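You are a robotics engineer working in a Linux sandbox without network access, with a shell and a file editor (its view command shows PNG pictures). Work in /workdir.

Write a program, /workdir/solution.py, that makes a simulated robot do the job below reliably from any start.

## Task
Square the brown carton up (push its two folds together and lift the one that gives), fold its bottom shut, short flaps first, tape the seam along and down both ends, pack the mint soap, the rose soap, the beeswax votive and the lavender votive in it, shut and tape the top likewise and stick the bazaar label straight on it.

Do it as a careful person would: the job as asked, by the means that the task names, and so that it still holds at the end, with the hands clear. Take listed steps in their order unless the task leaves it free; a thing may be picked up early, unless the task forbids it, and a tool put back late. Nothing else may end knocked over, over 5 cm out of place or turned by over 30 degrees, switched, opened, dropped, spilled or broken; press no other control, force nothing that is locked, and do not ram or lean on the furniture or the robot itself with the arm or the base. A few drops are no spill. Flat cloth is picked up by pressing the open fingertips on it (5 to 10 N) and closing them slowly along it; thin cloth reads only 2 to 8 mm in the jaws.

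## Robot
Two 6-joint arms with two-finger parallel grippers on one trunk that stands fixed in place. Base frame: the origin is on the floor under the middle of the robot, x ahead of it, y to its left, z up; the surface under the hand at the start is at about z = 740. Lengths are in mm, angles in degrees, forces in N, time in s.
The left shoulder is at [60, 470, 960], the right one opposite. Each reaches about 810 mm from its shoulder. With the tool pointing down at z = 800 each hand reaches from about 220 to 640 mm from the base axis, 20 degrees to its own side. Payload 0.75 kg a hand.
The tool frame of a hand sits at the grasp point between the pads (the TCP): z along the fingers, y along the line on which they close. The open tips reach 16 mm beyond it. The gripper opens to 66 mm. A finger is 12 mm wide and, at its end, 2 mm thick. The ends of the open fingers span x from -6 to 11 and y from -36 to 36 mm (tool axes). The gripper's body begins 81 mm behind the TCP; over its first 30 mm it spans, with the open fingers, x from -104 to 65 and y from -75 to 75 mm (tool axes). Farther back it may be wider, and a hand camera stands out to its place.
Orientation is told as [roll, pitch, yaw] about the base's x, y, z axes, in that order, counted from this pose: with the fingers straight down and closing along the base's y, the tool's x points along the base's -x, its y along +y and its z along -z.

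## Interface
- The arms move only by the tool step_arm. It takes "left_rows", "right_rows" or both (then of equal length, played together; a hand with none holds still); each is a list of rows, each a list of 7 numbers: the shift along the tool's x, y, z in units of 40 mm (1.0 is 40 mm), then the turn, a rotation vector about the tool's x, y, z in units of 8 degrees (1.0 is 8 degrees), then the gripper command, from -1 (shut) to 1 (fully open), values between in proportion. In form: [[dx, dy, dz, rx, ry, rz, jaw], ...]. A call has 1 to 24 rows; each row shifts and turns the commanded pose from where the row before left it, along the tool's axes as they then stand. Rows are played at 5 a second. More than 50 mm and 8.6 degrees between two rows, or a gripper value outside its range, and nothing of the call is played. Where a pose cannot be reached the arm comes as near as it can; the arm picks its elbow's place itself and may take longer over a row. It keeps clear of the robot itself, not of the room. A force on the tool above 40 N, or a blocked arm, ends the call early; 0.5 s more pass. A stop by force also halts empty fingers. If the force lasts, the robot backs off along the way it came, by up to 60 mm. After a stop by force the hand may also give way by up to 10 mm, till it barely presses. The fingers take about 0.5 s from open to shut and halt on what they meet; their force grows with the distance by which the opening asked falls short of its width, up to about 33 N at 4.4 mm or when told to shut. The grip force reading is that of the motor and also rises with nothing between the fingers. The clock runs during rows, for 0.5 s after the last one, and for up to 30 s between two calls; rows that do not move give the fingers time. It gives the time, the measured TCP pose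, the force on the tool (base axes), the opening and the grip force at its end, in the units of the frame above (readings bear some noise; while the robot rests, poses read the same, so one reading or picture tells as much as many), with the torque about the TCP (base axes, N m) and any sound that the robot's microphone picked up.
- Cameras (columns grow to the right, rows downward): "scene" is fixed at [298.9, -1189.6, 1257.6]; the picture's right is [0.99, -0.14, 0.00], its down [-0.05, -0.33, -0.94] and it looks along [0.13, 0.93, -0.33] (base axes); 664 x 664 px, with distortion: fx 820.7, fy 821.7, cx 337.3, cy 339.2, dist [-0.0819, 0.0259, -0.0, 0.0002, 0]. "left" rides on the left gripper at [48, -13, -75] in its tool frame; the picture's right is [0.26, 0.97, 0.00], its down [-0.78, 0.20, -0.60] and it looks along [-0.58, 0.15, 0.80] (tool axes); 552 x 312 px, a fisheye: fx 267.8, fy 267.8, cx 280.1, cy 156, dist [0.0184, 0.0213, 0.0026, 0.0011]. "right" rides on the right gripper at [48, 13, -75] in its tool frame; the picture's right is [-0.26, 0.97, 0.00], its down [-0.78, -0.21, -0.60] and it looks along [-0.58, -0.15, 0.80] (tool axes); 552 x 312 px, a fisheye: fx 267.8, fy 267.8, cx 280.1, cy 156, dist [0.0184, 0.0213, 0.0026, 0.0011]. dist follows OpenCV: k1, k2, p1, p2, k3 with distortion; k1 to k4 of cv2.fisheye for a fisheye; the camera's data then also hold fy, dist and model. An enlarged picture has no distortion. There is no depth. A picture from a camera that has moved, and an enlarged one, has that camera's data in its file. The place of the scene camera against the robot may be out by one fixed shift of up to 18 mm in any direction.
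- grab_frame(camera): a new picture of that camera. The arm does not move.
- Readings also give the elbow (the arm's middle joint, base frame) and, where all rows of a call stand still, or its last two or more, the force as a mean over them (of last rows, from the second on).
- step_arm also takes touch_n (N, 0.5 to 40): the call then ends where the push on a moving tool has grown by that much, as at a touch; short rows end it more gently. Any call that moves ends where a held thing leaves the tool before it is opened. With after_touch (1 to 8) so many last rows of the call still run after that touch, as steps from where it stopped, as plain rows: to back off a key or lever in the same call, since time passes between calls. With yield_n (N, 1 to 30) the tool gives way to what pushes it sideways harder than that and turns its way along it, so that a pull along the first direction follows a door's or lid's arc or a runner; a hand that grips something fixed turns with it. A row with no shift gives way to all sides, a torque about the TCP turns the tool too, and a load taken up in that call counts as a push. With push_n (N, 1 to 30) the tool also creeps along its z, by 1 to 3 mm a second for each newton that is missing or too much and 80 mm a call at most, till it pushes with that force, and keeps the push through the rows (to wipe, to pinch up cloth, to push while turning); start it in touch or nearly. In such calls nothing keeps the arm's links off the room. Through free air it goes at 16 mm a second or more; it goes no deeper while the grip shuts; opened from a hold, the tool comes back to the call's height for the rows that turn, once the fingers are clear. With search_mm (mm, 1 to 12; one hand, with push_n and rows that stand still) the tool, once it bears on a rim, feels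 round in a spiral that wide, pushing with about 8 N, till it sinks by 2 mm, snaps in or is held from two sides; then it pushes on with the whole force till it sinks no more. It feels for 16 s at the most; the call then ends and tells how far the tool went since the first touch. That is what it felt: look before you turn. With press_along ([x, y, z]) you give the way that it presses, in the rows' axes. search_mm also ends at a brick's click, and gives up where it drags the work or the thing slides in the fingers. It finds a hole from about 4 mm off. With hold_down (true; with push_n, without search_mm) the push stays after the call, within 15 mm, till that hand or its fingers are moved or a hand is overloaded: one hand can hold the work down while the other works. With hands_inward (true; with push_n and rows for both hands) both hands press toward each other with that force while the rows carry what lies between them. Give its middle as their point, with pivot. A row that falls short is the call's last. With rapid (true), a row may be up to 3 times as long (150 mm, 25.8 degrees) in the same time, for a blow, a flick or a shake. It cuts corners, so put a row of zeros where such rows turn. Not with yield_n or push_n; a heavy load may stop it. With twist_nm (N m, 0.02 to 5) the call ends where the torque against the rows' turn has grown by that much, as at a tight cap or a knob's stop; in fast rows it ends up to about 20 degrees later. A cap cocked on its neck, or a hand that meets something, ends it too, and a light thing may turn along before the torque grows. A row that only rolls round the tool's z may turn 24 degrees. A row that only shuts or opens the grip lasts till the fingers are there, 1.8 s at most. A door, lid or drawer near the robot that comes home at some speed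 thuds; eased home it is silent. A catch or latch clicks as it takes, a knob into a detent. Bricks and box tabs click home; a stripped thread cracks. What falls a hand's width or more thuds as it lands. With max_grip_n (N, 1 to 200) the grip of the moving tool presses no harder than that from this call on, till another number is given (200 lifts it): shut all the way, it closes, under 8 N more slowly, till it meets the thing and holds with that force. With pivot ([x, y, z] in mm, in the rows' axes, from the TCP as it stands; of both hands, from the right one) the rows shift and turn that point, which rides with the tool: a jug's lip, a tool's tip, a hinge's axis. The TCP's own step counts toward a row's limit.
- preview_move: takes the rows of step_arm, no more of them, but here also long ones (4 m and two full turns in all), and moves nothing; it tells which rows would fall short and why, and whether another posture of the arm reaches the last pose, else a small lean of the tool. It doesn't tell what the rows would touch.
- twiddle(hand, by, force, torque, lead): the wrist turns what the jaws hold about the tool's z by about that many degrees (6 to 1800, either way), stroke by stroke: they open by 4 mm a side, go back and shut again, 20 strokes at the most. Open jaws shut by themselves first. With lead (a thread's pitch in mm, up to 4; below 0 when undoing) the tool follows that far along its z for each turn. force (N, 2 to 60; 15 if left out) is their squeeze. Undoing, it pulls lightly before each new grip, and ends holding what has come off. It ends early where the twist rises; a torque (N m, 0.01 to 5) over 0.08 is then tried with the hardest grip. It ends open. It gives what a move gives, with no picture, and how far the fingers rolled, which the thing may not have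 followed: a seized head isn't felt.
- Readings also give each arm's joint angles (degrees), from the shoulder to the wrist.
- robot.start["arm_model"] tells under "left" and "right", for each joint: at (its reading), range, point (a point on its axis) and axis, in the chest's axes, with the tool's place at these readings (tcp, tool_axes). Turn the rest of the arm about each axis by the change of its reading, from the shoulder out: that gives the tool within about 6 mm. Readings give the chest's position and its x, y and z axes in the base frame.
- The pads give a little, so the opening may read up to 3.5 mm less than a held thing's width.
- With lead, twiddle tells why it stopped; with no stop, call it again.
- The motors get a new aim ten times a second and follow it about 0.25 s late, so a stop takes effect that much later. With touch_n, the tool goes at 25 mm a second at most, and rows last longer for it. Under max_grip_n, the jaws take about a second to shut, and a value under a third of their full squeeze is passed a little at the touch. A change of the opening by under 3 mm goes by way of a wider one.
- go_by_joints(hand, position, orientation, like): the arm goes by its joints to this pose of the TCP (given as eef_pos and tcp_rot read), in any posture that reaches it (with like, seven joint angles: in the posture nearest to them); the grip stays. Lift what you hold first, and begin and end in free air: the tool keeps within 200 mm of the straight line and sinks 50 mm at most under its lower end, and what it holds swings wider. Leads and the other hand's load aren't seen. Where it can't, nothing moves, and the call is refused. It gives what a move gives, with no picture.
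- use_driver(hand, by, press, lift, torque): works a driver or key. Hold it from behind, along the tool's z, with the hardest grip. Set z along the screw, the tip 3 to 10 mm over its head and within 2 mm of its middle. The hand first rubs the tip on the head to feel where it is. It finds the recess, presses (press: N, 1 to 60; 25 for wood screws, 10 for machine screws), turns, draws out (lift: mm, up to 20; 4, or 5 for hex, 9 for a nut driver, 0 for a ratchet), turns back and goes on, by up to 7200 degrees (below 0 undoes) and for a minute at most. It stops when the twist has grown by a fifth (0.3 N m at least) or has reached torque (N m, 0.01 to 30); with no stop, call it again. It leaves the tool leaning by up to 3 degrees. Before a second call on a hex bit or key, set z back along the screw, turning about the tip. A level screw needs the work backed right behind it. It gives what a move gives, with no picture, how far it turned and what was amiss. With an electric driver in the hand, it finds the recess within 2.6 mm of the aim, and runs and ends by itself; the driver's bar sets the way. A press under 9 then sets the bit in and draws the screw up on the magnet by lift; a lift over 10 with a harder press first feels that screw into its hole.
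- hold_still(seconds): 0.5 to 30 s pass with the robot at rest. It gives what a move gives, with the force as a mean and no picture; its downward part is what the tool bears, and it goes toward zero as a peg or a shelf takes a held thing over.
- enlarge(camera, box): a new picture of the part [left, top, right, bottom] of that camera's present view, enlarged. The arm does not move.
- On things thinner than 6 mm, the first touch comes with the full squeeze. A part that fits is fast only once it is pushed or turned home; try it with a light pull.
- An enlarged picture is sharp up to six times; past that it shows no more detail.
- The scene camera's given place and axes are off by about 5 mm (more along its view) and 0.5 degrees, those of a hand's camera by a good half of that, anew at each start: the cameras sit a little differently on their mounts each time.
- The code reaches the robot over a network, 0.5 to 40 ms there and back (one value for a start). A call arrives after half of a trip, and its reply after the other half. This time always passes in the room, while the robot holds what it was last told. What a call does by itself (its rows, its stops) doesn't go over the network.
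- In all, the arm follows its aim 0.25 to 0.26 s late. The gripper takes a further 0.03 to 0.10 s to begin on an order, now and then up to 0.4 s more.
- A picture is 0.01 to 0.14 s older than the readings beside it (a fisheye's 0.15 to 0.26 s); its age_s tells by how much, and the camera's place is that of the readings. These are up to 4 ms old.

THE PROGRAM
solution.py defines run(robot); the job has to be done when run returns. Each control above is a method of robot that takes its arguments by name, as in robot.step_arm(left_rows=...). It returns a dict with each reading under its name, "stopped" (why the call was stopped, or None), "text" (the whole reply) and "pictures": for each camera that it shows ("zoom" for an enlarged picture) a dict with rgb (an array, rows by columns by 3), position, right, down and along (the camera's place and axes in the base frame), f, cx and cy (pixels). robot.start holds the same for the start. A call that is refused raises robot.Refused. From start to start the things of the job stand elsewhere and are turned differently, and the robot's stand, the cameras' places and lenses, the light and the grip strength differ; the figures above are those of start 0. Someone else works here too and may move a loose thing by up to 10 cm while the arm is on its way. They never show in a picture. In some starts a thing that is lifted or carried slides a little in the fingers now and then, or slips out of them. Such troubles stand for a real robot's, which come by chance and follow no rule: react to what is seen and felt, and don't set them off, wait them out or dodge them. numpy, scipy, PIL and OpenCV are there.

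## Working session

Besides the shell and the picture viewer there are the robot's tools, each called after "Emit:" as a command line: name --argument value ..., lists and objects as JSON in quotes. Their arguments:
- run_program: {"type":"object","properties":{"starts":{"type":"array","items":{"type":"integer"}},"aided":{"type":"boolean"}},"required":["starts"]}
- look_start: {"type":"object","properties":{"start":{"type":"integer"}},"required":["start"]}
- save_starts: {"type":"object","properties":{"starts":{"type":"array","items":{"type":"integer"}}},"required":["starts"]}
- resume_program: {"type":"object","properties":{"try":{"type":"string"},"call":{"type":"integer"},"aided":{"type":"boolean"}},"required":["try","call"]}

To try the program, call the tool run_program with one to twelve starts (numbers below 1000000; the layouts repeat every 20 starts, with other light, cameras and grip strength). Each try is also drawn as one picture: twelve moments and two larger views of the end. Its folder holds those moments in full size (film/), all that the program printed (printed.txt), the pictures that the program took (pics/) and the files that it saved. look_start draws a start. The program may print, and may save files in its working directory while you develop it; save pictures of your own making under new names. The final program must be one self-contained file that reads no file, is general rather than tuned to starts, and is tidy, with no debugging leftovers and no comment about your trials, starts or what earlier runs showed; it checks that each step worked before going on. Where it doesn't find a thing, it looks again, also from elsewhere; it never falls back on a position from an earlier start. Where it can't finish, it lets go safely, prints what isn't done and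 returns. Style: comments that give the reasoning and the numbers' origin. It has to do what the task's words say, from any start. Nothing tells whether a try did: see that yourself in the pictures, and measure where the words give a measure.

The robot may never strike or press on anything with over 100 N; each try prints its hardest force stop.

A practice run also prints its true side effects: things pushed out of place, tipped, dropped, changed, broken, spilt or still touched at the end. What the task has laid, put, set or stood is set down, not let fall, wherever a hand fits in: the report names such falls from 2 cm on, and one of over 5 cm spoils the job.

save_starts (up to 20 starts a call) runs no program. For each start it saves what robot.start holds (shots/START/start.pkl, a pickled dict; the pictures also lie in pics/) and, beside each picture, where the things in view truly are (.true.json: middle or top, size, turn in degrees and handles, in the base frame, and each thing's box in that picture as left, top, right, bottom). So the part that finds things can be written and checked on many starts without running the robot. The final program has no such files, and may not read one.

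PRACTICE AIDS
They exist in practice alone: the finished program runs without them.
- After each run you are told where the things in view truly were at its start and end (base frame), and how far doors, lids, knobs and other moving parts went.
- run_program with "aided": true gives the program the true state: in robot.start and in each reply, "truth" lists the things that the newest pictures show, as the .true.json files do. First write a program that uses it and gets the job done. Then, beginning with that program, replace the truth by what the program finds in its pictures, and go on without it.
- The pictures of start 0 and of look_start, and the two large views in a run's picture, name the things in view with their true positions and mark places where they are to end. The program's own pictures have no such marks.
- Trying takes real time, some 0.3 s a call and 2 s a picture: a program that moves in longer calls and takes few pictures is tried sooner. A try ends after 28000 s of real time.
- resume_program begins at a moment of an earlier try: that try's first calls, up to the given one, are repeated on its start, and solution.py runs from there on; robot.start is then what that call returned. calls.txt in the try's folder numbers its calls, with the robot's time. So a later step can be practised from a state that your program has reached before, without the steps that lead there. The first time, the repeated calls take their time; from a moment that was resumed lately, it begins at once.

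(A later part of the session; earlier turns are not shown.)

```bash
cd /workdir; cat fin/04*.py
```

```text
# ---------------------------------------------------------------- driving the arms

# The joints' friction and give, from readings in free air and against the table.
DEAD_BAND = vec(0.14, 0.62, 0.4, 0.2, 0.22, 0.2)      # how far a joint trails its command
SAG = vec(0, -0.8, -0.42, 0, 0, 0)                    # what the arm's own weight adds to that
STIFF = vec(72, 330, 280, 40, 80, 20)                 # N m a radian
ROW_MM, ROW_DEG = 36.0, 6.2      # a row's limits (50 mm, 8.6 degrees), less room for the lead on friction
OPEN, SHUT = 66.0, 0.0
NO_LOAD = np.zeros((0, 4))      # a load is a list of balls in the tool's frame

# A wanted pose with the jaws' opening and the force to push with; what is left out stays as it was.
Row = namedtuple("Row", "p R jaw push q", defaults=(None,) * 5)
STAY = Row()
Plan = namedtuple("Plan", "hand way qs gap worth")


def tip_row(tip, R, jaw=None, push=None):
    return Row(tcp(tip, R), R, jaw, push)


class Errors(namedtuple("Errors", "joints shift camera tilt")):
    """How an arm truly differs from its readings: its joints' zeros, its shoulder's place and its camera's mount."""

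    @classmethod
    def of(cls, x):
        return cls(*np.split(x, [6, 9, 12]))

    def true_pose(self, hand, p, R, q):
        (p0, R0), (p1, R1) = tool_pose(hand, q), tool_pose(hand, q + self.joints)
        return p + p1 - p0 + self.shift, R1 @ R0.T @ R


class Arm:
    """One arm: where it truly is (at, axes), what is wanted (p, R, q), and the command sent to get that."""

    def __init__(self, hand, reply):
        self.hand, self.errors = hand, Errors.of(np.zeros(15))
        self.bias, self.push, self.load = SAG.copy(), NIL, NO_LOAD
        self.jaw = min(OPEN, reply[hand + "_opening"])
        self.read(reply)
        self.restart(*self.neutral())

    def read(self, reply):
        h = self.hand
        self.reading = (vec(*reply[h + "_eef_pos"]),
                        Rotation.from_euler("xyz", reply[h + "_tcp_rot"], degrees=True).as_matrix() @ DOWN,
                        np.delete(vec(*reply[h + "_joint angles"]), 2))
        self.opening = reply[h + "_opening"]
        self.correct(self.errors)

    def correct(self, errors):
        self.errors = errors
        self.at, self.axes = errors.true_pose(self.hand, *self.reading)
        self.joints = self.reading[2] + errors.joints

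    @property
    def tip(self):
        return self.at + self.axes[:, 2] * 16

    @property
    def busy(self):
        return self.push.any() or len(self.load) > 0

    def pose(self, q):
        p, R = tool_pose(self.hand, q)
        return p + self.errors.shift, R

    def posture(self, p, R, like):
        return nearest_posture(self.hand, p - self.errors.shift, R, like)

    def command(self, q, lead=0.0):
        return tool_pose(self.hand, q - self.errors.joints + self.bias + lead)

    def present(self):
        """The posture that puts the tool where it stands; near the wrist's dead point, the joints as read."""
        found = postures(self.hand, self.at - self.errors.shift, self.axes)
        return next((q for q in found if np.abs(q - self.joints).max() < 10), self.joints)

    def neutral(self):
        """The command that would hold the tool where it stands."""
        return self.command(self.present())

    def restart(self, p, R):
        """The command is known to be this pose; what is wanted is where the tool stands."""
        self.sent, self.push = (p, R), NIL
        self.p, self.R, self.q = self.at, self.axes, self.joints
        q = nearest_posture(self.hand, p, R, self.reading[2])
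        self.lead = np.zeros(6) if q is None else np.clip((q - self.reading[2] - self.bias) / DEAD_BAND, -1, 1)

    def resync(self):
        """After a move through free air: the command must be the one that leaves the tool here."""
        self.p, self.R, self.q = self.at, self.axes, self.present()
        self.sent = self.command(self.q, self.lead * DEAD_BAND)

    def balls(self, jaw=None):
        return np.vstack([hand_balls(self.hand, max(self.jaw, self.opening) if jaw is None else jaw), self.load])

    def filled(self, way):
        """The way from the wanted pose on, with nothing left out."""
        rows = [Row(self.p, self.R, self.jaw, self.push)]
        for row in way:
            rows.append(Row(*(old if new is None else new for old, new in zip(rows[-1], row))))
        return rows

    def glide(self, start, goal, jaw, speed):
        """Rows that turn all joints evenly to a posture, which also passes the wrist's dead point."""
        marks = np.linspace(0, 1, 41)
        places, axes = self.pose(start + (goal - start) * marks[:, None])
        spins = np.array([norm(rotvec(a.T @ b)) for a, b in zip(axes, axes[1:])])
        cost = np.maximum(norm(np.diff(places, axis=0)) / min(ROW_MM, speed / 5), spins / ROW_DEG)
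        total = np.r_[0, np.cumsum(np.maximum(cost, np.abs(goal - start).max() / 40 / 12) + 1e-6)]
        ts = np.interp(np.linspace(0, total[-1], math.ceil(total[-1]) + 1)[1:], total, marks)
        return [Row(*self.pose(q), jaw, NIL, q) for q in start + (goal - start) * ts[:, None]]

    def steps(self, rows):
        """Each wanted row with its posture, its lead on the friction and its command."""
        last, lead, steps = self.q, self.lead, []
        for row in rows:
            q = self.posture(row.p, row.R, last) if row.q is None else row.q
            if q is None or np.abs(q - last).max() > 45:
                raise Trouble(f"the {self.hand} arm cannot reach {np.round(row.p)} that way")
            lead = np.clip(lead + (q - last) / 0.12, -1, 1)
            # To push, each joint is told to go on by as much as it gives under that force.
            elbow, wrist, axes, _ = chain(self.hand, q)
            levers = row.p - np.array([shoulder(self.hand)] * 2 + [elbow] + [wrist] * 3)
            give = np.degrees(np.cross(axes, levers) @ row.push / 1000 / STIFF)
            steps.append((row._replace(q=q), lead, self.command(q, lead * DEAD_BAND + give)))
            last = q
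        return steps

    def encode(self, steps):
        """The steps as step_arm takes them, and the commands that they come to within its limits."""
        (p0, R0), rows, commands = self.sent, [], []
        for row, _, (p, R) in steps:
            shift, spin = R0.T @ (p - p0), rotvec(R0.T @ R)
            shift, spin = shift * 49.5 / max(norm(shift), 49.5), spin * 8.5 / max(norm(spin), 8.5)
            p0, R0 = p0 + R0 @ shift, R0 @ from_rotvec(spin)
            rows.append([float(a) for a in (*shift / 40, *spin / 8, np.clip(row.jaw / 33 - 1, -1, 1))])
            commands.append((p0, R0))
        return rows, commands

    def played(self, steps, commands, stop):
        (self.p, self.R, self.jaw, self.push, self.q), self.lead, _ = steps[-1]
        self.sent = commands[-1]
        if stop:      # the command is then the measured pose
            self.restart(*self.neutral())


class Body:
    """The robot's calls, with both arms' true poses kept in the base frame."""

    def __init__(self, robot):
        self.robot, self.room, self.heard = robot, Room(), ""
        self.arms = {hand: Arm(hand, robot.start) for hand in SIDE}
        self.left, self.right = self.arms.values()

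    def call(self, name, **arguments):
        try:
            reply = getattr(self.robot, name)(**arguments)
        except self.robot.Refused as refusal:
            raise Trouble(f"a call was refused: {refusal}") from refusal
        if "left_eef_pos" in reply:
            for arm in self.arms.values():
                arm.read(reply)
        self.heard += f"{reply.get('heard') or ''} "
        return reply

    def play(self, rows, may_stop=False, **options):
        """Plays wanted rows for one hand or both. A stop is Trouble, or else its reason is returned."""
        while any(rows.values()):
            steps = {hand: self.arms[hand].steps(some)[:24] for hand, some in rows.items()}
            coded = {hand: self.arms[hand].encode(some) for hand, some in steps.items()}
            stop = self.call("step_arm", **{hand + "_rows": coded[hand][0] for hand in rows}, **options)["stopped"]
            named = re.search(r"row (\d+)", stop or "")
            count = int(named.group(1)) if named else 24
            for hand in rows:
                self.arms[hand].played(steps[hand][:count], coded[hand][1], stop)
            # A flap that springs from between the fingers also stops the call, which is no harm.
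            if stop and ("left the tool" not in stop or any(len(self.arms[hand].load) for hand in rows)):
                if may_stop:
                    return stop
                raise Trouble(f"the {' and '.join(rows)} hand was stopped: {stop}")
            rows = {hand: some[count:] for hand, some in rows.items()}
        return None

    def together(self, ways, speed=60.0, **options):
        """Moves the hands along straight legs, leg by leg in step."""
        rows = {hand: [] for hand in ways}
        ways = [self.arms[hand].filled(way) for hand, way in ways.items()]
        for legs in zip(*(zip(way, way[1:]) for way in ways)):
            spins = [rotvec(a.R.T @ b.R) for a, b in legs]
            n = math.ceil(max(*(norm(b.p - a.p) / min(ROW_MM, speed / 5) for a, b in legs),
                              *(norm(spin) / ROW_DEG for spin in spins), 1) - 1e-6)
            for some, (a, b), spin in zip(rows.values(), legs, spins):
                some += [Row(a.p + (b.p - a.p) * t, a.R @ from_rotvec(spin * t), b.jaw, a.push + (b.push - a.push) * t)
                         for t in np.arange(1, n + 1) / n]
        return self.play(rows, **options)

    def move(self, hand, *way, **options):
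        return self.together({hand: way}, **options)

    def steer(self, ways, across):
        """Follows ways against a load: what a tool is off along across at one row is made up from the next on."""
        slack = dict.fromkeys(ways, 0.0)
        for rows in zip(*ways.values()):
            self.together({hand: [row._replace(p=row.p + across * slack[hand])] for hand, row in zip(ways, rows)})
            for hand, row in zip(ways, rows):
                slack[hand] = np.clip(slack[hand] + 0.8 * (row.p - self.arms[hand].at) @ across, -25, 25)

    def other(self, hand):
        """The balls round the other arm."""
        arm = self.left if hand == "right" else self.right
        points, radii = arm_balls(arm.hand, arm.q, arm.balls())
        return points[0], radii

    def choose(self, hand, options, jaw=SHUT, skip=(), enough=20.0, other=None):
        """Of several (way, merit), the one that the arm follows best and with most room; None if it reaches none."""
        best, balls = None, self.arms[hand].balls(jaw)
        for way, merit in sorted(options, key=lambda option: -option[1]):
            if best and merit + enough <= best.worth:
                break
            way = self.arms[hand].filled(way)[1:] if any(row.p is None or row.R is None for row in way) else way
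            strain, qs = follow(hand, way)
            if qs is not None and not (best and merit + enough - 20 * strain <= best.worth):
                # The table's height is known well, so the hand may come 15 mm nearer to it than to other things.
                gap = min(gaps.min() + 15 * (name == "table")
                          for name, gaps in self.room.gaps(hand, qs, balls, other, skip).items())
                # A millimetre of overlap weighs three times as much as one of spare room.
                worth = merit + min(gap, enough) + 2 * min(gap, 0) - 20 * strain - norm(qs[0] - self.arms[hand].q) / 100
                if not best or worth > best.worth:
                    best = Plan(hand, way, qs, gap, worth)
        return best

    def go(self, hand, row, like=None, speed=200.0):
        """Goes to a pose through free air, round what stands in the room."""
        arm = self.arms[hand]
        jaw = arm.jaw if row.jaw is None else row.jaw
        if np.abs(arm.joints - arm.q).max() > 20:      # the wrist has gone the other way round its dead point
            arm.resync()
        goal = arm.posture(row.p, row.R, arm.q if like is None else like)
        for _ in range(3):
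            balls = arm.balls(max(jaw, arm.opening))
            vias = goal is not None and self.room.route(hand, arm.q, goal, balls, self.other(hand))
            if not vias:
                raise Trouble(f"the {hand} arm finds no way to {np.round(row.p)}")
            rows = [each for a, b in zip([arm.q] + vias, vias) for each in arm.glide(a, b, jaw, speed)]
            self.play({hand: rows + rows[-1:]})
            if norm(arm.at - row.p) < 12 and np.abs(arm.joints - goal).max() < 4:
                return
            arm.resync()
        raise Trouble(f"the {hand} arm stays short of {np.round(row.p)}")

    def settle(self, *hands):
        """In free air: takes out what is left between the wanted pose and the true one."""
        for _ in range(3):
            arms = [arm for arm in map(self.arms.get, hands) if norm(arm.p - arm.at) > 1.5]
            if not arms:
                return
            for arm in arms:
                error = arm.q - arm.joints
                off = np.abs(error) > 0.14
                # Only a joint that was pulled the right way and fell short shows a lasting load.
                arm.bias += np.where(off & (arm.lead * error > 0), np.clip(error, -1, 1), 0)
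                arm.lead = np.where(off, np.sign(error), arm.lead)
            self.together({arm.hand: [STAY] for arm in arms})

    def begin(self, plan, what):
        """Goes to the start of a planned way and returns that way."""
        if plan is None:
            raise Trouble(f"no way is found to {what}")
        self.go(plan.hand, plan.way[0], plan.qs[0])
        self.settle(plan.hand)
        return plan.way

    def feel(self, hand, direction, reach, step=3.0, lag=3.0):
        """Steps along a direction and tells whether the hand was held up; it is left pressing by about lag mm.

        Friction makes the force reading jump by 10 N in free air, so a touch is told by the tool falling
        behind its command instead; and as a joint may stick for one step, it has to do so twice.
        """
        arm = self.arms[hand]
        behind = [(arm.p - arm.at) @ direction] * 3
        for _ in range(math.ceil(reach / step) + 2):
            if self.move(hand, Row(arm.p + direction * step), may_stop=True):
                return True
            behind.append((arm.p - arm.at) @ direction)
            excess = behind[-1] - np.median(behind[-5:-2])
            if excess > max(lag, 1.3 * step) and min(np.diff(behind[-3:])) > 0.5 * step:
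                self.move(hand, Row(arm.p - direction * (excess - lag)))
                return True
        return False

    def look(self, hand):
        arm = self.arms[hand]
        view = View(self.call("grab_frame", camera=hand)["pictures"][hand], hand, *arm.reading).corrected(arm.errors)
        for each in self.arms.values():
            points, radii = arm_balls(each.hand, each.joints, hand_balls(each.hand, each.opening))
            view.hide(points[0], radii)
        return view
```

```bash
cd /workdir; cat fin/05*.py fin/06*.py
```

```text
# ---------------------------------------------------------------- the things, as measured in pictures

LONG, WIDE, FLAP, BOARD = 220.0, 150.0, 75.0, 3.4      # the carton's inside, its flaps' length, its board
HINGES = 47.3, 50.7      # from the middle of a wall to the creases of a short and of a long flap


class Carton:
    """The carton as a tube with x along its long walls and z toward the end that is being worked.

    Sides 0 and 2 face +x and -x and have the short flaps. skew is the angle between the walls;
    folds are the angles of that end's flaps, inward from straight, and then those of the far end's.
    """

    def __init__(self, p, R, skew=90.0, folds=(0,) * 8):
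        self.p, self.R, self.skew, self.folds = p, R, skew, vec(*folds)

    @classmethod
    def lying(cls, x, y, yaw, skew):
        """On a long wall, whose left crease is at x, y, with the bottom flaps toward the robot."""
        u = heading(yaw)
        middle = vec(x, y, TABLE_Z + BOARD) + u * LONG / 2 + (u * cosd(skew) + Z * sind(skew)) * WIDE / 2
        return cls(middle, np.column_stack([u, Z, np.cross(u, Z)]), skew)

    @classmethod
    def standing(cls, x, y, yaw, skew, *folds):
        """On the edges of its far flaps while those are open, else on its shut bottom."""
        rise = BOARD / 2 if folds[5] > 45 else FLAP * cosd(folds[5])
        return cls(vec(x, y, TABLE_Z + rise + HINGES[1]), turn(Z, yaw), skew, folds)

    @property
    def yaw(self):
        return azimuth(self.R[:, 0])

    def out(self, k):
        return self.R @ heading(90 * k + (0 if k % 2 else self.skew - 90))

    def wall(self, k):
        to_wall = heading(self.skew) * WIDE if k % 2 else X * LONG
        return self.p + self.R @ to_wall / 2 * (1 if k < 2 else -1) + self.out(k) * BOARD / 2

    def hinge(self, k):
        return self.wall(k) + self.R[:, 2] * HINGES[k % 2]

    def by_hinge(self, k, inward, up, along=0.0):
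        """A point by a standing carton's crease; along is counterclockwise, seen from above."""
        return self.hinge(k) - self.out(k) * inward + Z * up + np.cross(Z, self.out(k)) * along

    def on_flap(self, k, fold, r, along=0.0):
        return self.by_hinge(k, r * sind(fold), r * cosd(fold), along)

    @property
    def top(self):
        """The middle of the seam, once the flaps are shut."""
        return self.p + Z * (HINGES[1] + BOARD / 2)

    def sides(self):
        """Each side's wall, its flap at the worked end and its far flap."""
        sides = []
        for k in range(4):
            R = np.column_stack([self.out(k), np.cross(self.R[:, 2], self.out(k)), self.R[:, 2]])
            width = LONG if k % 2 else WIDE
            sides.append([Box(self.wall(k), R, vec(BOARD / 2, width / 2 + 1, HINGES[k % 2]))])
            for end, fold in ((1, self.folds[k]), (-1, self.folds[k + 4])):
                axes = R @ turn(Y, -end * fold)
                middle = self.wall(k) + (R[:, 2] * HINGES[k % 2] + axes[:, 2] * FLAP / 2) * end
                sides[-1].append(Box(middle, axes, vec(BOARD, width - 3, FLAP) / 2))
        return sides

    def boxes(self):
        return [box for side in self.sides() for box in side]


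# A loose thing: its coloured parts, the boxes that it fills, and the turn after which it looks the same.
Kind = namedtuple("Kind", "parts solid period")


def soap(colour):
    """70 long, 46 wide and 26 high, with a paper band round its middle."""
    ends = [block((0, y, 753), 0, (44, 20, 25)) for y in (-24.5, 24.5)]
    return Kind([(colour, ends, [block((0, 0, 753), 0, (47, 28, 27))])], [block((0, 0, 753), 0, (46, 70, 26))], 180)


def votive(colour):
    """48 across and 36 high, with a paper band below its top 10."""
    top, band = block((0, 0, 771), 0, (48, 48, 10), True), block((0, 0, 753), 0, (48, 48, 25), True)
    return Kind([(colour, [top], [band])], [block((0, 0, 758), 0, (48, 48, 36), True)], 0)


def tape_gun():
    """On its side; x runs along the handle to the roller."""
    handle, roll = block((-90.7, -17.3, 769), 0, (125.5, 22, 34)), block((36, 9, 768), 0, (107, 107, 50), True)
    nose = block((105, -35, 769), 0, (97, 55, 58))
    return Kind([("red", [handle], [roll, block((-15, -17, 760), 0, (30, 40, 50))]), ("tape", [roll], [handle, nose])],
                [handle, block((36, 9, 769), 0, (110, 110, 58), True), nose], 360)


def feeder():
    """x runs along the label, which stands out over the feeder's near edge."""
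    label, case = block((0, 0, 815), 0, (114, 76, 0.6)), block((26, 0, 777), 0, (118, 120, 74))
    return Kind([("white", [label], []), ("black", [case], [label])], [label, case], 360)


FLAT = Carton.lying(-185, 0, 0, 2.0).boxes()      # the folded board keeps its walls 2 degrees apart
GOODS = {"beeswax votive": votive("yellow"), "lavender votive": votive("violet"),
         "mint soap": soap("green"), "rose soap": soap("pink")}
KINDS = {"flat carton": Kind([("card", FLAT, [])], FLAT, 180), "tape gun": tape_gun(), "label": feeder(), **GOODS}


def at_place(boxes, place):
    """Boxes given about the origin, moved to a place: x, y, yaw and, unless it is on the table, a rise."""
    return moved(boxes, level(place, sum(place[3:])), turn(Z, place[2]))


def seen_parts(views, places, names, walls=()):
    """The named things' coloured parts in each view, with whatever may hide them, as fit takes them."""
    solids = {name: at_place(KINDS[name].solid, place) for name, place in places.items() if name != "flat carton"}
    parts = [(colour, at_place(boxes, places[name]), at_place(screens, places[name]) + list(walls)
              + [box for other in solids if other != name for box in solids[other]])
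             for name in names for colour, boxes, screens in KINDS[name].parts]
    return [(view, *part) for view in views for part in parts]


def seek(views, name, near=None):
    """(score, place) of a thing by the maps of the table; yaws are told as they lie ahead of the robot."""
    kind = KINDS[name]
    first = -180 if name == "flat carton" else -90      # the carton's x points to the robot's right
    score, *place = search(views, kind.parts, range(first, first + max(kind.period, 1), 10), near)
    return score, vec(*place)


# How far an arm's joints, shoulder, camera and camera tilt may well be off.
ERROR_SPREAD = [1.5, 0.7, 0.7, 3, 2, 3] + [4] * 3 + [2.5] * 3 + [0.4] * 3


def calibrate(views, places, errors, reaches):
    """Both arms' errors and the things' places, such that all views agree."""
    def unpack(x):
        return (dict(zip(places, x[30:].reshape(-1, 3))),
                dict(zip(SIDE, map(Errors.of, x[:30].reshape(2, -1)))))

    def model(x):
        places, errors = unpack(x)
        return seen_parts([view.corrected(errors[view.hand]) for view in views], places, places)

    found = fit(model, np.r_[np.zeros(30), *places.values()], ERROR_SPREAD * 2 + [25, 25, 12] * len(places), reaches,
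                np.r_[*errors["left"], *errors["right"], *places.values()])
    return *unpack(found.x), found.share


def table_edges(views):
    """The x of the table's near edge and the y of its left one: where its grey sets in most steeply."""
    match, seen = chart(views, "table", TABLE_Z)
    xs, ys = CELLS[:, 0, 0], CELLS[0, :, 1]
    rise = cv2.blur(np.diff(match, axis=0) * seen[1:] * seen[:-1], (1, 3))[:, np.abs(ys + 220) < 350].mean(1)
    fall = cv2.blur(-np.diff(match, axis=1) * seen[:, 1:] * seen[:, :-1], (3, 1))[np.abs(xs - 500) < 150].mean(0)
    return xs[np.argmax(rise * (xs[1:] < 400))] + CELL / 2, ys[np.argmax(fall * (ys[1:] > 50))] + CELL / 2


# ---------------------------------------------------------------- finding things

# Looks at the table as (x, y, azimuth, lean, roll). Each arm's set turns every joint widely, to show its error.
SURVEY = {"left": [(470, 60, -100, 75, 180), (440, -100, -60, 30, 90), (470, 60, -80, 45, -90),
                   (450, -300, -80, 45, -90), (470, 60, 0, 60, 180), (470, 60, 60, 30, 90)],
          "right": [(450, -300, 60, 75, 180), (450, -300, 120, 15, 0), (470, 60, 140, 45, 90),
                    (440, -100, 80, 45, 90), (450, -300, 0, 45, 180), (450, -300, -100, 30, -90)]}
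PARK = {"left": Row(vec(320, 240, 1090), aim(-70, 22)), "right": Row(vec(310, -450, 1050), aim(40, 8))}
# Where to look for a thing that is not where it was.
SWEEP = [("left", 420, 100), ("right", 450, -200), ("right", 520, -500), ("left", 580, 100), ("right", 600, -150)]


def camera_axis(hand):
    return vec(-0.58, 0.15 * SIDE[hand], 0.8)


def looking(hand, target, R, distance):
    """The pose in which a hand's camera has the target in the middle of its picture."""
    return Row(target - R @ (vec(48, -13 * SIDE[hand], -75) + camera_axis(hand) * distance), R, OPEN)


def sound(found):
    """Whether a fit may be trusted: a right one has 55 to 100 % of its outline on edges, a wrong one under 35."""
    return found.share > 0.45 and found.count >= 12


class Finder(Body):
    """Knows where the loose things and the carton are, and keeps the room up to date with them."""

    def __init__(self, robot):
        super().__init__(robot)
        self.places, self.carton, self.edges = {}, None, None
        # The leaflet stands beyond the things, 700 or more ahead, and leans back by over 20 degrees.
        self.room["leaflet"] = moved([block((200, 0, 200), 0, (400, 600, 500))], vec(695, 0, TABLE_Z), turn(Y, 20))

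    def parked(self, hand):
        return norm(self.arms[hand].p - PARK[hand].p) < 1

    def park(self, *hands):
        for hand in hands:
            if not self.parked(hand) and not self.arms[hand].busy:
                self.go(hand, PARK[hand])
                if self.arms[hand].jaw < OPEN:      # shut fingers fill half of the camera's picture
                    self.move(hand, Row(jaw=OPEN))

    def note(self, name, place):
        self.places[name] = place
        self.room[name] = at_place(KINDS[name].solid, place)

    def forget(self, name):
        del self.places[name], self.room[name]

    def note_carton(self, carton):
        self.carton = carton
        for k, (wall, flap, far_flap) in enumerate(carton.sides()):
            self.room[f"carton wall {k}"], self.room[f"carton flap {k}"] = [wall, far_flap], [flap]

    def survey(self):
        """Looks over the table from many postures, which finds the things and the arms' errors together."""
        self.room["unknown"] = [block((600, 0, 780), 0, (800, 1400, 80))]
        views = [self.look(hand) for hand in SIDE]
        self.park(*SIDE)
        for hand, looks in SURVEY.items():
            views.append(self.look(hand))
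            for x, y, *way in looks:
                self.go(hand, looking(hand, vec(x, y, TABLE_Z), aim(*way), 350))
                views.append(self.look(hand))
            self.park(hand)
        errors = {hand: arm.errors for hand, arm in self.arms.items()}
        # The big and the brightly coloured things show even in the blurred maps of the raw readings.
        for names, reaches in ((["flat carton", *GOODS], (36, 24, 16, 10)), (KINDS, (10, 6, 4, 3))):
            places, errors, share = calibrate(views, {name: seek(views, name)[1] for name in names}, errors, reaches)
            views = [view.corrected(errors[view.hand]) for view in views]
        if share < 0.6:
            raise Trouble("the pictures of the table do not agree with each other")
        for hand, arm in self.arms.items():
            arm.correct(errors[hand])
            arm.restart(*arm.sent)
        self.edges = table_edges(views)
        for name, place in places.items():
            self.note(name, place)
        for name in places:
            self.find(name, views)
        del self.room["unknown"]

    def look_at(self, hand, target, distance=330.0, toward=None, slant=0.0):
        """A new view of a point, about slant from straight down and, if given, toward an azimuth."""
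        options = []
        for az, lean, roll in product(range(-180, 180, 20), (0, 20, 40, 60), (0, 90, -90, 180)):
            R = aim(az, lean, roll)
            sight = R @ camera_axis(hand)
            wanted = aim(azimuth(sight) if toward is None else toward, slant)[:, 2]
            options.append(([looking(hand, target, R, distance)], -norm(sight - wanted) * 40))
        plan = self.choose(hand, options, OPEN, enough=30, other=self.other(hand))
        if plan is None:
            raise Trouble(f"the {hand} hand cannot look at {np.round(target)}")
        self.go(hand, plan.way[0], plan.qs[0])
        return self.look(hand)

    def refit(self, name, views):
        """Seeks a thing in these views: where it was, then near there, then anywhere."""
        walls = self.carton.boxes() if self.carton else []
        was = self.places[name]
        for near in (False, was, None):
            guess = was if near is False else seek(views, name, near)[1]
            found = fit(lambda x: seen_parts(views, {**self.places, name: x}, [name], walls), guess, (20, 20, 15),
                        (16, 10, 6, 4, 3))
            if sound(found) and max(found.doubt[:2]) < 3:
                self.note(name, found.x)
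                return True
        return False

    def find(self, name, views=()):
        """Finds a thing anew, in those views if it shows there, else by looking about. Tells how far it has moved."""
        was = self.places[name]
        if not (views and self.refit(name, views)):
            for hand, x, y in [("left" if was[1] > 0 else "right", *was[:2])] + SWEEP:
                hand = "right" if self.left.busy else hand
                self.park(*set(SIDE) - {hand})
                if self.refit(name, [self.look_at(hand, vec(x, y, TABLE_Z))]):
                    break
            else:
                raise Trouble(f"the {name} is not to be seen")
        change = self.places[name] - was
        return norm(change[:2]) + abs(wrap(change[2], KINDS[name].period or 1))

    def fit_carton(self, views, make, guesses, spread):
        """The best fit of make(*numbers) to the views from the guesses, and from places round the first if need be."""
        screens = [box for name in self.places for box in self.room[name]]

        def model(x):
            boxes = make(*x).boxes()
            return [(view, colour, boxes, screens) for view in views for colour in ("card", "shade")]

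        def fitted(guess):
            # The outer outline pulls the place in from afar; the inner edges are too many for that.
            rough = fit(lambda x: model(x)[::2], guess, np.r_[spread[:3], vec(*spread[3:]) / 2], (36, 24, 16)).x
            return fit(model, np.r_[rough[:3], guess[3:]], spread, (16, 12, 8, 6, 4, 3), rough)

        found = [fitted(guess) for guess in guesses]
        for distance, az in product((45, 90), range(0, 360, 60)):
            if max(each.share for each in found) < 0.68:
                found.append(fitted(np.r_[guesses[0][:2] + heading(az)[:2] * distance, guesses[0][2:]]))
        return max(found, key=lambda each: each.share)

    def see_tube(self, make, guesses, spread, looks):
        """Takes one look after another till the carton fits; tells whether it does.

        A look is (hand, toward, slant), or just (hand,) for one from where that hand is.
        """
        views = [self.look("left")] if self.parked("left") else []
        for hand, *way in looks:
            views.append(self.look_at(hand, self.carton.p + Z * 40, 340, *way) if way else self.look(hand))
            found = self.fit_carton(views[-2:], make, guesses, spread)
            if found.share > 0.68 and found.count > 60 and max(found.doubt[:2]) < 2:
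                self.note_carton(make(*found.x))
                return True
        return False

    def see_carton(self, *changes, looks=(("right", 40, 25), ("right", 80, 45), ("right", 0, 35))):
        """Finds the standing carton anew. Each change, as {side: fold}, is one way that its flaps may stand now."""
        c = self.carton
        guesses = [np.r_[c.p[:2], c.yaw % 360, c.skew, [change.get(k, c.folds[k]) for k in range(8)]] for change in changes or [{}]]
        sway = 0.1 if c.folds[5] > 45 else 5      # it sways on its long far flaps while they are open
        if not self.see_tube(Carton.standing, guesses, (20, 20, 8, 5, 15, 15, 15, 15, 0.1, sway, 0.1, sway), looks):
            raise Trouble("the carton is not seen standing")
        return self.carton
```

```bash
cd /workdir; cat fin/07*.py fin/08*.py
```

```text
# ---------------------------------------------------------------- moving the goods

PACKING_LEANS = 26, 30      # steeper, the hand does not reach the carton's floor; flatter, it meets the rim
HANDOVER = vec(335, 65, TABLE_Z)      # beside the carton, where both hands reach well
# The hand's lean forward and sideways, its azimuth against the thing's yaw, and how far past the middle it grips.
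Grip = namedtuple("Grip", "lean side turn beyond")


def is_soap(name):
    return "soap" in name


def holding(name, place, grip, rise=0.0):
    """The tool's pose as it grips a good at a place: across a soap's width, or round a votive's upper half."""
    R = turn(Z, place[2] + grip.turn) @ turn(X, grip.side) @ aim(0, grip.lean)
    return Row(level(place, TABLE_Z + (24 if is_soap(name) else 30) + rise) + heading(place[2] + grip.turn) * grip.beyond, R)


def footprint(boxes):
    """Points round the edges of boxes, seen from above."""
    ring = np.array([a + (b - a) * t for a, b in zip(SQUARE, np.roll(SQUARE, -1, 0)) for t in np.arange(0, 1, 0.1)])
    return np.vstack([box.p + (np.clip(ring / norm(ring)[:, None] if box.round else ring, -1, 1) * box.half[:2]) @ box.R.T[:2]
                      for box in boxes])


def apart(points, boxes):
    """The least level distance from each of the points to the upright boxes."""
    return np.min([box_gaps(box._replace(half=box.half + Z * 1000), points) for box in boxes], 0)


class Mover(Finder):
    """Picks the goods up and sets them down."""

    def grip_plan(self, hand, name, leans, odd=False, place=None):
        """(plan, grip) for taking a good with that hand, or (None, None) if the hand finds no room.

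        Odd grips lean sideways, go off a soap's middle and open the jaws less, to get by other things.
        """
        options, jaw = {}, 59 if odd else OPEN
        turns, beyond = ((90, -90), (0, -16, 16)) if is_soap(name) else (range(-180, 180, 10 if odd else 15), (0,))
        for grip in product(leans, range(-30, 31, 10) if odd else (0,), turns, beyond if odd else (0,)):
            row = holding(name, self.places[name] if place is None else place, grip := Grip(*grip))
            if norm(row.p - row.R[:, 2] * HAND - shoulder(hand)) < UPPER + FORE:
                way = [Row(row.p - row.R[:, 2] * 35 + Z * 40, row.R, jaw), row, Row(row.p + Z * 60, row.R)]
                options[grip] = way, -abs(grip.lean - 26) / 6 - abs(grip.side) / 4 - abs(grip.beyond) / 8
        plan = self.choose(hand, options.values(), jaw, (name,), 12)
        if plan is None or plan.gap < (-4 if odd else 3) or plan.worth < -25:
            return None, None
        return plan, next(grip for grip, (way, _) in options.items() if way is plan.way)

    def grip_plans(self, name):
        """The hands' ways to take a good: the plain ones, best first, and then the odd ones."""
        for leans, odd in ((15, 28, 40), False), (range(0, 65, 8), True):
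            found = [pair for hand in SIDE if (pair := self.grip_plan(hand, name, leans, odd))[0]]
            yield from sorted(found, key=lambda pair: -pair[0].worth)

    def take(self, name, plan, grip):
        """Grips a good and lifts it. Tells whether it is held; if not, its place is known anew."""
        hand, arm = plan.hand, self.arms[plan.hand]
        self.park(*set(SIDE) - {hand})
        above = self.begin(plan, f"grip the {name}")[0]
        if self.find(name, [self.look(hand)]) > 15 or norm(arm.p - above.p) > 1:
            return False
        row = holding(name, self.places[name], grip)
        row = Row(row.p, row.R if is_soap(name) else above.R)
        if not self.move(hand, Row(row.p - row.R[:, 2] * 20 + Z * 15, row.R), row, speed=80, may_stop=True):
            self.move(hand, Row(jaw=SHUT), STAY, STAY, max_grip_n=20)
            arm.load = np.array([[*(row.R.T @ (level(self.places[name], TABLE_Z + 15) - row.p)), 42 if is_soap(name) else 31]])
            # The goods are 46 and 48 across: less as the pads give, more if held aslant.
            if 40 < arm.opening < 56 and not self.move(hand, Row(row.p + Z * 60), speed=100, may_stop=True):
                self.forget(name)
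                return True
        arm.load = NO_LOAD
        self.move(hand, Row(jaw=OPEN), STAY, Row(above.p))
        self.find(name)
        return False

    def put(self, name, plan):
        """Sets the held good down at the end of the plan's way and draws the hand back along it."""
        arm = self.arms[plan.hand]
        *over, down = self.begin(plan, f"set the {name} down")
        self.move(plan.hand, *over[1:], Row(down.p + Z * 8), speed=80)
        self.feel(plan.hand, -Z, 24, lag=2)
        self.move(plan.hand, Row(jaw=arm.opening + 11), STAY, STAY)
        arm.load = NO_LOAD
        self.move(plan.hand, *over[::-1], speed=90)

    def free_spots(self, hand, name, kept_free):
        """Places on the table in that hand's reach, best first: those with room, near where the hands pass things."""
        spots = (CELLS + Z * TABLE_Z)[::4, ::4].reshape(-1, 3)
        things = [box for other, boxes in self.room.items() for box in boxes if other not in ("table", name)]
        things += at_place([block((-150, -17, TABLE_Z), 0, (200, 120, 1))], self.places["tape gun"])      # the hand's room
        room = np.minimum(apart(spots, things) - 45, apart(spots, kept_free) - 30)
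        good = ((room > 0) & (norm((spots - shoulder(hand))[:, :2]) < 630)
                & (spots[:, 0] > self.edges[0] + 42) & (spots[:, 1] < self.edges[1] - 42))
        return spots[good][np.argsort((norm(spots - HANDOVER) / 6 - np.minimum(room, 30))[good])]

    def setting_plan(self, hand, name, grip, kept_free, for_packing):
        """(plan, place) for setting a good down outside those boxes, or (None, None)."""
        for spot in self.free_spots(hand, name, kept_free)[:60]:
            options = []
            for az in range(-180, 180, 15):
                place = vec(*spot[:2], az - grip.turn)
                askew = abs(wrap(az - 75, 180)) * is_soap(name)      # from the way the right hand points there
                if apart(footprint(at_place(GOODS[name].solid, place)), kept_free).min() > 3:
                    options.append(([holding(name, place, grip, 60), holding(name, place, grip)], -askew / 4, place))
            plan = self.choose(hand, [option[:2] for option in options], 58, (name,), 10)
            if plan and plan.gap > 4:
                place = next(place for way, _, place in options if way is plan.way)
                packing = for_packing and self.grip_plan("right", name, PACKING_LEANS, place=place)[0]
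                if not for_packing or packing and packing.worth > 4:
                    return plan, place
        return None, None

    def moving_plans(self, name, kept_free, for_packing):
        for plan, grip in self.grip_plans(name):
            # Held aslant, a good turns square to the pads.
            setting, place = self.setting_plan(plan.hand, name, grip._replace(side=0), kept_free, for_packing)
            if setting:
                return plan, grip, setting, place
        return None

    def relocate(self, name, kept_free, for_packing=False):
        """Sets a good down outside those boxes, and if so asked where the right hand can take it for packing."""
        for _ in range(4):
            plans = self.moving_plans(name, kept_free, for_packing)
            if plans is None:
                return False
            plan, grip, setting, place = plans
            if self.take(name, plan, grip):
                self.put(name, setting)
                self.note(name, place)
                self.find(name, [self.look(plan.hand)])
                return True
        raise Trouble(f"the {name} could not be taken")

    def clear_away(self, name, kept_free, for_packing=False):
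        """Relocates a good; where the hands find no room for that, its neighbours go first."""
        others = [other for other in GOODS if other != name and len(self.places[other]) == 3]
        others.sort(key=lambda other: norm((self.places[other] - self.places[name])[:2]))
        while not self.relocate(name, kept_free, for_packing):
            if not others:
                raise Trouble(f"no way is found to move the {name}")
            wanted = [block(self.places[name], 0, (150, 150, 1), True)] + [block(HANDOVER, 0, (110, 110, 1), True)] * for_packing
            self.relocate(others.pop(0), kept_free + wanted)

    def in_the_way(self, boxes, plans=()):
        """The goods that stand in those boxes or would be brushed by a hand that follows one of the plans."""
        gaps = [self.room.gaps(plan.hand, plan.qs, self.arms[plan.hand].balls(SHUT)) for plan in plans]
        return [name for name in GOODS if name in self.places
                and (apart(footprint(self.room[name]), boxes).min() < 0 or any(each[name].min() < 3 for each in gaps))]


# ---------------------------------------------------------------- squaring the carton and standing it up

SEAM = 133.0      # the seam's azimuth at which the right wrist gets the gun over both ends of the carton
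OVERBEND = 139.0      # a crease springs back by about 40 %, so the walls are pressed to their stop at 135


def flat_outline(place, margin=0.0):
    return block(level(place, TABLE_Z), place[2], vec(LONG + WIDE, 2 * (HINGES[1] + FLAP), 0) + 2 * margin)


def folds_apart(a, b):
    """How far the flat carton's two folds are from each other at two places."""
    return sum(norm(level(a - b, 0) + (heading(a[2]) - heading(b[2])) * s * (LONG + WIDE) / 2) for s in (1, -1))


def dragged(place, spot, stroke):
    """The flat carton's places as a spot of it is drawn along; friction resists turning as if at 130 mm out."""
    places = [place]
    for _ in range(6):
        lever = np.cross(Z, turn(Z, places[-1][2]) @ spot)
        spin = lever @ stroke / 6 / (130 ** 2 + spot @ spot)
        places.append(places[-1] + stroke / 6 - lever * spin + Z * math.degrees(spin))
    return places


def fold_arc(left_fold, u, skew):
    """Where the right fold is when the walls stand at that angle."""
    return left_fold + u * (LONG + WIDE * cosd(skew)) + Z * WIDE * sind(skew)


def at_fold(foot, R, height):
    """A leaning hand whose lower fingertip stands on the table, opened till the upper one is that high over foot.

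    A flat carton gives only if it is pushed within a millimetre or two of its creases' axes; pushed
    at its boards' outer corners, it locks. The arm is not that exact, but the table and the jaws are.
    """
    across = R[:, 1] * np.sign(R[2, 1])
    span = height / across[2]
    return tip_row(foot + Z * height - across * span / 2, R, max(span - 5, SHUT))      # each tip is 2.5 thick


class Opener(Mover):
    """Turns the flat carton into a tube that stands with its bottom flaps up."""

    @property
    def spot(self):
        """Where both hands reach all round the carton, and far enough on the table to press on it."""
        return vec(max(400, self.edges[0] + 85), -195, 0)

    def squaring_plans(self, place, least):
        """The left and the right hand's ways to square the carton at a place; None if worth less than least."""
        u, found = heading(place[2]), []
        for skip, offset in product(((), tuple(GOODS)), (0, -25, 25)):
            fold = level(place, TABLE_Z) - u * (LONG + WIDE) / 2 + np.cross(Z, u) * offset
            options = {"left": [], "right": []}
            for lean, roll, yaw in product((32, 27, 37), (90, -90), (0, -15, 15, -30, 30)):
                merit = -abs(yaw) / 5 - abs(lean - 32) / 2 - abs(offset) / 15 - 5 * len(skip) / 4
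                # Each hand leans from outside, the left one more in the end, to clear the rising wall.
                R, end = aim(place[2] + yaw, lean, roll), aim(place[2] + yaw, 43, roll)
                options["left"].append(([at_fold(fold - u * 6 + Z * z, R, BOARD) for z in (70, 0)]
                                        + [at_fold(fold + Z * 12, end, BOARD)], merit))
                R, height = aim(place[2] + 180 + yaw, lean, roll), BOARD + WIDE * sind(2)
                options["right"].append(([at_fold(fold + u * (LONG + WIDE + 7) + Z * z, R, height) for z in (70, 0)]
                                         + [at_fold(fold_arc(fold, u, skew), R, height) for skew in (45, 90, OVERBEND)], merit))
            plans = [self.choose(hand, options[hand], 12, ("flat", "carton", *skip), 12) for hand in SIDE]
            if all(plans) and min(plan.worth for plan in plans) > least:
                found.append(plans)
        return max(found, key=lambda plans: plans[0].worth + plans[1].worth, default=None)

    def standing_plan(self, lying):
        """The right hand's way to pinch the upper bottom flap, let the tube hang from it and stand it on the spot."""
        az, hinge = lying.yaw + 90, lying.hinge(1)
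        hang = vec(max(hinge[0] - 18, 350), np.clip(hinge[1], -260, -130), 990)
        goal = self.spot + heading(SEAM - 90) * (WIDE + BOARD) / 2 + Z * (TABLE_Z + 2 * HINGES[1] + FLAP)
        options = []
        for lean, roll, side in product((85, 77, 69), (90, -90), (0, -15, 15, -30, 30)):
            def pose(p, az, lean):
                return Row(p - aim(az, lean)[:, 2] * FLAP / 2, aim(az, lean, roll) @ turn(Y, side))
            # The hand comes in slanting, over the robot's stand. The hanging tube bends the crease by 5 degrees.
            ahead = hinge - heading(az) * 68
            options.append(([pose(ahead + Z * 50, az, 66), pose(ahead - Z * 8, az, 66), pose(hinge, az, lean),
                             pose(hinge + Z * 50, az, lean), pose(hinge + (hang - hinge) * 0.8 + Z * 8, az, 55),
                             pose(hang, az, -5), pose(goal + Z * 30, SEAM - 90, -5), pose(goal + Z * 2, SEAM - 90, -5),
                             pose(goal + Z * 62, SEAM - 90, 5)],
                            -abs(side) / 5 - (85 - lean) / 4))
        return self.choose("right", options, 60, ("flat", "carton", *GOODS), 15)

    def squaring_place(self):
        """The nearest place for the flat carton at which both hands can square it, and their plans for that."""
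        here = self.places["flat carton"]
        others = [vec(*place) for place in product(range(380, 481, 25), range(-320, -139, 20), range(-110, -59, 10))]
        fixed = footprint(self.room["tape gun"] + self.room["label"])
        for place in [here] + sorted(others, key=lambda other: folds_apart(other, here)):
            least = -9 if place is here else 2      # a drag falls short, so it aims at a clearly better place
            if place is not here and apart(fixed, [flat_outline(place)]).min() < 20:
                continue
            left_fold = level(place, 0) - heading(place[2]) * (LONG + WIDE) / 2
            standing = self.standing_plan(Carton.lying(*left_fold[:2], place[2], 80))
            if standing and standing.worth > least and (plans := self.squaring_plans(place, least)):
                return place, plans
        raise Trouble("there is no place where both hands can square the carton")

    def drag(self, goal, kept_free):
        """One stroke toward the goal with the open fingertips pressed on the flat carton."""
        place, options = self.places["flat carton"], []
        fixed = footprint(self.room["tape gun"] + self.room["label"])
        nearest = min(apart(fixed, [flat_outline(place)]).min(), 12)
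        for a, b in product(range(-150, 151, 50), (-40, 0, 40)):      # on the walls, which do not give
            spot = vec(a, b, 0)
            start, end = (level(x, TABLE_Z + 12) + turn(Z, x[2]) @ spot for x in (place, goal))
            for share in (1.15, 0.6):
                stroke = (end - start) * share
                places = dragged(place, spot, stroke)
                if min(apart(fixed, [flat_outline(x)]).min() for x in places) >= nearest - 2:
                    for lean in (5, 20, 35):
                        R = aim(azimuth(start - shoulder("right")), lean)
                        way = [tip_row(tip, R, OPEN) for tip in (start + Z * 50, start, start + stroke)]
                        options.append((way, -folds_apart(places[-1], goal) / 2 - lean / 5, places))
        plan = self.choose("right", [option[:2] for option in options], OPEN, ("flat", *GOODS))
        if plan is None:
            raise Trouble("the flat carton cannot be drawn nearer")
        places = next(places for way, _, places in options if way is plan.way)
        swept = [flat_outline(x, 10) for x in places]
        for name in self.in_the_way(swept, [plan]):
            self.clear_away(name, swept + kept_free)
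        self.park("left")
        _, start, end = self.begin(plan, "drag the carton")
        self.move("right", Row(start.p + Z * 8))
        self.feel("right", -Z, 24, step=2, lag=2)
        z = self.right.at[2]
        self.move("right", Row(level(start.p, z), push=-Z * 7), STAY, Row(level(end.p, z)), STAY,
                  Row(push=NIL), Row(end.p + Z * 50), speed=60)
        self.note("flat carton", places[-1])
        self.find("flat carton", [self.look_at("right", level(self.places["flat carton"], TABLE_Z), 380)])

    def hemmed_in(self):
        """The goods that no hand could take well once the carton stands on its spot."""
        flat = self.room.pop("flat carton")
        self.room["carton"] = Carton.standing(*self.spot[:2], SEAM, 90, 0, -30, 0, -30, 90, 90, 90, 90).boxes()
        best = {name: next(self.grip_plans(name), [None])[0] for name in GOODS}
        self.room["flat carton"] = flat
        del self.room["carton"]
        return [name for name, plan in best.items() if plan is None or plan.gap < 8]

    def lay_ready(self):
        """Brings the flat carton to where it can be squared, with the goods out of the way; gives the plans."""
        tried = set()
        for _ in range(10):
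            place, plans = self.squaring_place()
            behind = unit(level(-plans[0].way[0].R[:, 2], 0))
            kept_free = [block(self.spot, SEAM, (LONG + 70, WIDE + 70, 1)), flat_outline(place, 10),
                         block(plans[0].way[0].p + behind * 50, azimuth(behind), (120, 70, 1))]
            if place is not self.places["flat carton"]:
                self.drag(place, kept_free)
                continue
            for name in self.in_the_way(kept_free[:1], plans):
                self.clear_away(name, kept_free)
            for name in sorted(set(self.hemmed_in()) - tried):
                tried.add(name)
                self.relocate(name, kept_free)
            self.park(*SIDE)
            self.begin(plans[0], "reach the left fold")
            self.begin(plans[1], "reach the right fold")
            if self.find("flat carton", [self.look(hand) for hand in SIDE]) < 8 and all(
                    norm(self.arms[plan.hand].p - plan.way[0].p) < 1 for plan in plans):
                return plans
        raise Trouble("the flat carton could not be laid ready")

    def push_open(self, left, right, skew):
        """Pushes the right fold toward the left one, which a fingertip stops, and lifts it round its arc."""
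        u, L, R = heading(self.places["flat carton"][2]), self.left, self.right
        start = right.way[1].p - u * 7 - fold_arc(NIL, u, 2)
        flat = (right.way[1].p - left.way[1].p) @ u - 9      # between the hands, once both touch
        planted = (left, right) if skew < 6 else (left,)
        self.together({plan.hand: [Row(plan.way[1].p + Z * 12), Row(plan.way[1].p - Z * 3, push=-Z * 3), STAY]
                       for plan in planted}, speed=50)
        touch = R.at[2]
        for arm in (self.arms[plan.hand] for plan in planted):
            self.move(arm.hand, Row(level(arm.p, arm.at[2] - 0.5)))
        if skew < 6:
            for _ in range(6):      # pressed on the table, the fingertip would not slide
                if R.at[2] < touch + 0.6:
                    self.move("right", Row(R.p + Z * 0.8))
            for _ in range(6):
                before = R.at
                self.move("right", Row(R.p - u * 6, push=-Z * 2 - u * 3), may_stop=True)
                if (R.at - L.at) @ u < flat + 3 and (before - R.at) @ u < 3:
                    break
            start = R.at - fold_arc(NIL, u, 2)
        else:      # a fold that is already up does not lock, and gives way unfelt
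            beside = fold_arc(start, u, skew) + (u * cosd(skew / 2) + Z * sind(skew / 2)) * 20
            self.move("right", Row(beside + Z * 40), Row(beside))

        def arc(angle, force):
            """The fingertip stays in the notch between the fold's boards if it presses along the short wall."""
            inward = -u * cosd(angle) - Z * sind(angle)
            return Row(fold_arc(start, u, angle) + inward * min(2, angle / 20), push=inward * force)

        def lift(force, *angles, stay=STAY):
            nonlocal start
            before, way = L.at, [arc(max(angle, skew), force) for angle in angles]
            held = [stay._replace(push=u * 0.8 * force * cosd(angles[-1]))] * len(way)
            stop = self.together({"left": held, "right": way}, may_stop=True)
            start = start + u * min((L.at - before) @ u, 0)      # the carton follows as the left arm gives way
            return stop

        # The creases need 10 N along the carton to give, up to about 30 degrees, and then less and less.
        if lift(6, 2, 10) or lift(13, 10, 14, 14) or lift(12, 22, 30) or lift(8, 38, 45) or (R.at - L.at) @ u > flat - 30:
            self.together({"left": [Row(push=NIL)], "right": [Row(right.way[1].p + Z * 3, push=NIL)]})
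            self.together({plan.hand: [plan.way[0]] for plan in (left, right)})
            return
        lift(6, 52, 60)
        lift(5, 70, 80, stay=Row(L.p + left.way[2].p - left.way[1].p - u * 6, left.way[2].R))
        lift(5, 87, 95)
        self.move("left", Row(push=NIL), Row(L.p - L.R[:, 2] * 50), Row(L.p - u * 110 + Z * 150), speed=120)
        # Past upright, the fingertip's height alone sets the angle.
        there = np.linspace(95, OVERBEND, 6)
        self.move("right", *(arc(angle, 4) for angle in there), STAY, STAY, *(arc(angle, 0) for angle in there[::-1]),
                  Row(arc(90, 0).p + Z * 45), speed=50)

    def see_lying(self, *skews):
        """Finds the tube as it lies on a long wall; gives the place that it would have if it were flat."""
        c = self.carton
        fold = c.wall(3) - c.R[:, 0] * LONG / 2
        looks = ("right", 30, 50), ("left", -40, 45), ("right", 70, 30)
        if not self.see_tube(Carton.lying, [vec(*fold[:2], c.yaw, skew) for skew in skews], (20, 20, 8, 12), looks):
            raise Trouble("the carton is not seen lying")
        c = self.carton
        return level(c.wall(3) + c.R[:, 0] * WIDE / 2, c.yaw)

    def square(self):
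        """Opens the flat carton till it stays nearly square by itself."""
        plans, skew = self.lay_ready(), 2.0
        for _ in range(5):
            place = self.places["flat carton"]
            self.push_open(*plans, skew)
            self.forget("flat carton")
            self.note_carton(Carton.lying(*(place - heading(place[2]) * (LONG + WIDE) / 2)[:2], place[2], 80))
            self.park("left")
            place, skew = self.see_lying(80, 45, 15, 3), self.carton.skew
            if skew > 72:
                return
            self.note("flat carton", place)
            plans = self.squaring_plans(place, -30)
            if plans is None:
                break
            self.park("right")
            for plan in plans:
                rise = Z * WIDE * sind(skew) * (plan.hand == "right")
                self.go(plan.hand, plan.way[0]._replace(p=plan.way[0].p + rise), plan.qs[0])
        raise Trouble("the carton does not stay square")

    def stand_up(self):
        """Stands the squared tube on the spot, bottom flaps up."""
        for _ in range(3):
            lying = self.carton
            way = self.begin(self.standing_plan(lying), "pinch the carton's flap")
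            self.move("right", Row(jaw=60), *way[1:3], speed=100)
            self.move("right", Row(jaw=SHUT), STAY, STAY, max_grip_n=200)
            self.move("right", *way[3:7], speed=100)
            self.move("right", way[7], speed=40)
            self.move("right", Row(jaw=45), STAY, way[8])
            self.note_carton(Carton.standing(*self.spot[:2], SEAM, lying.skew, *[0] * 8))
            try:
                self.see_carton()
                return
            except Trouble:
                self.note_carton(lying)
                self.see_lying(lying.skew)
        raise Trouble("the carton could not be stood up")
```

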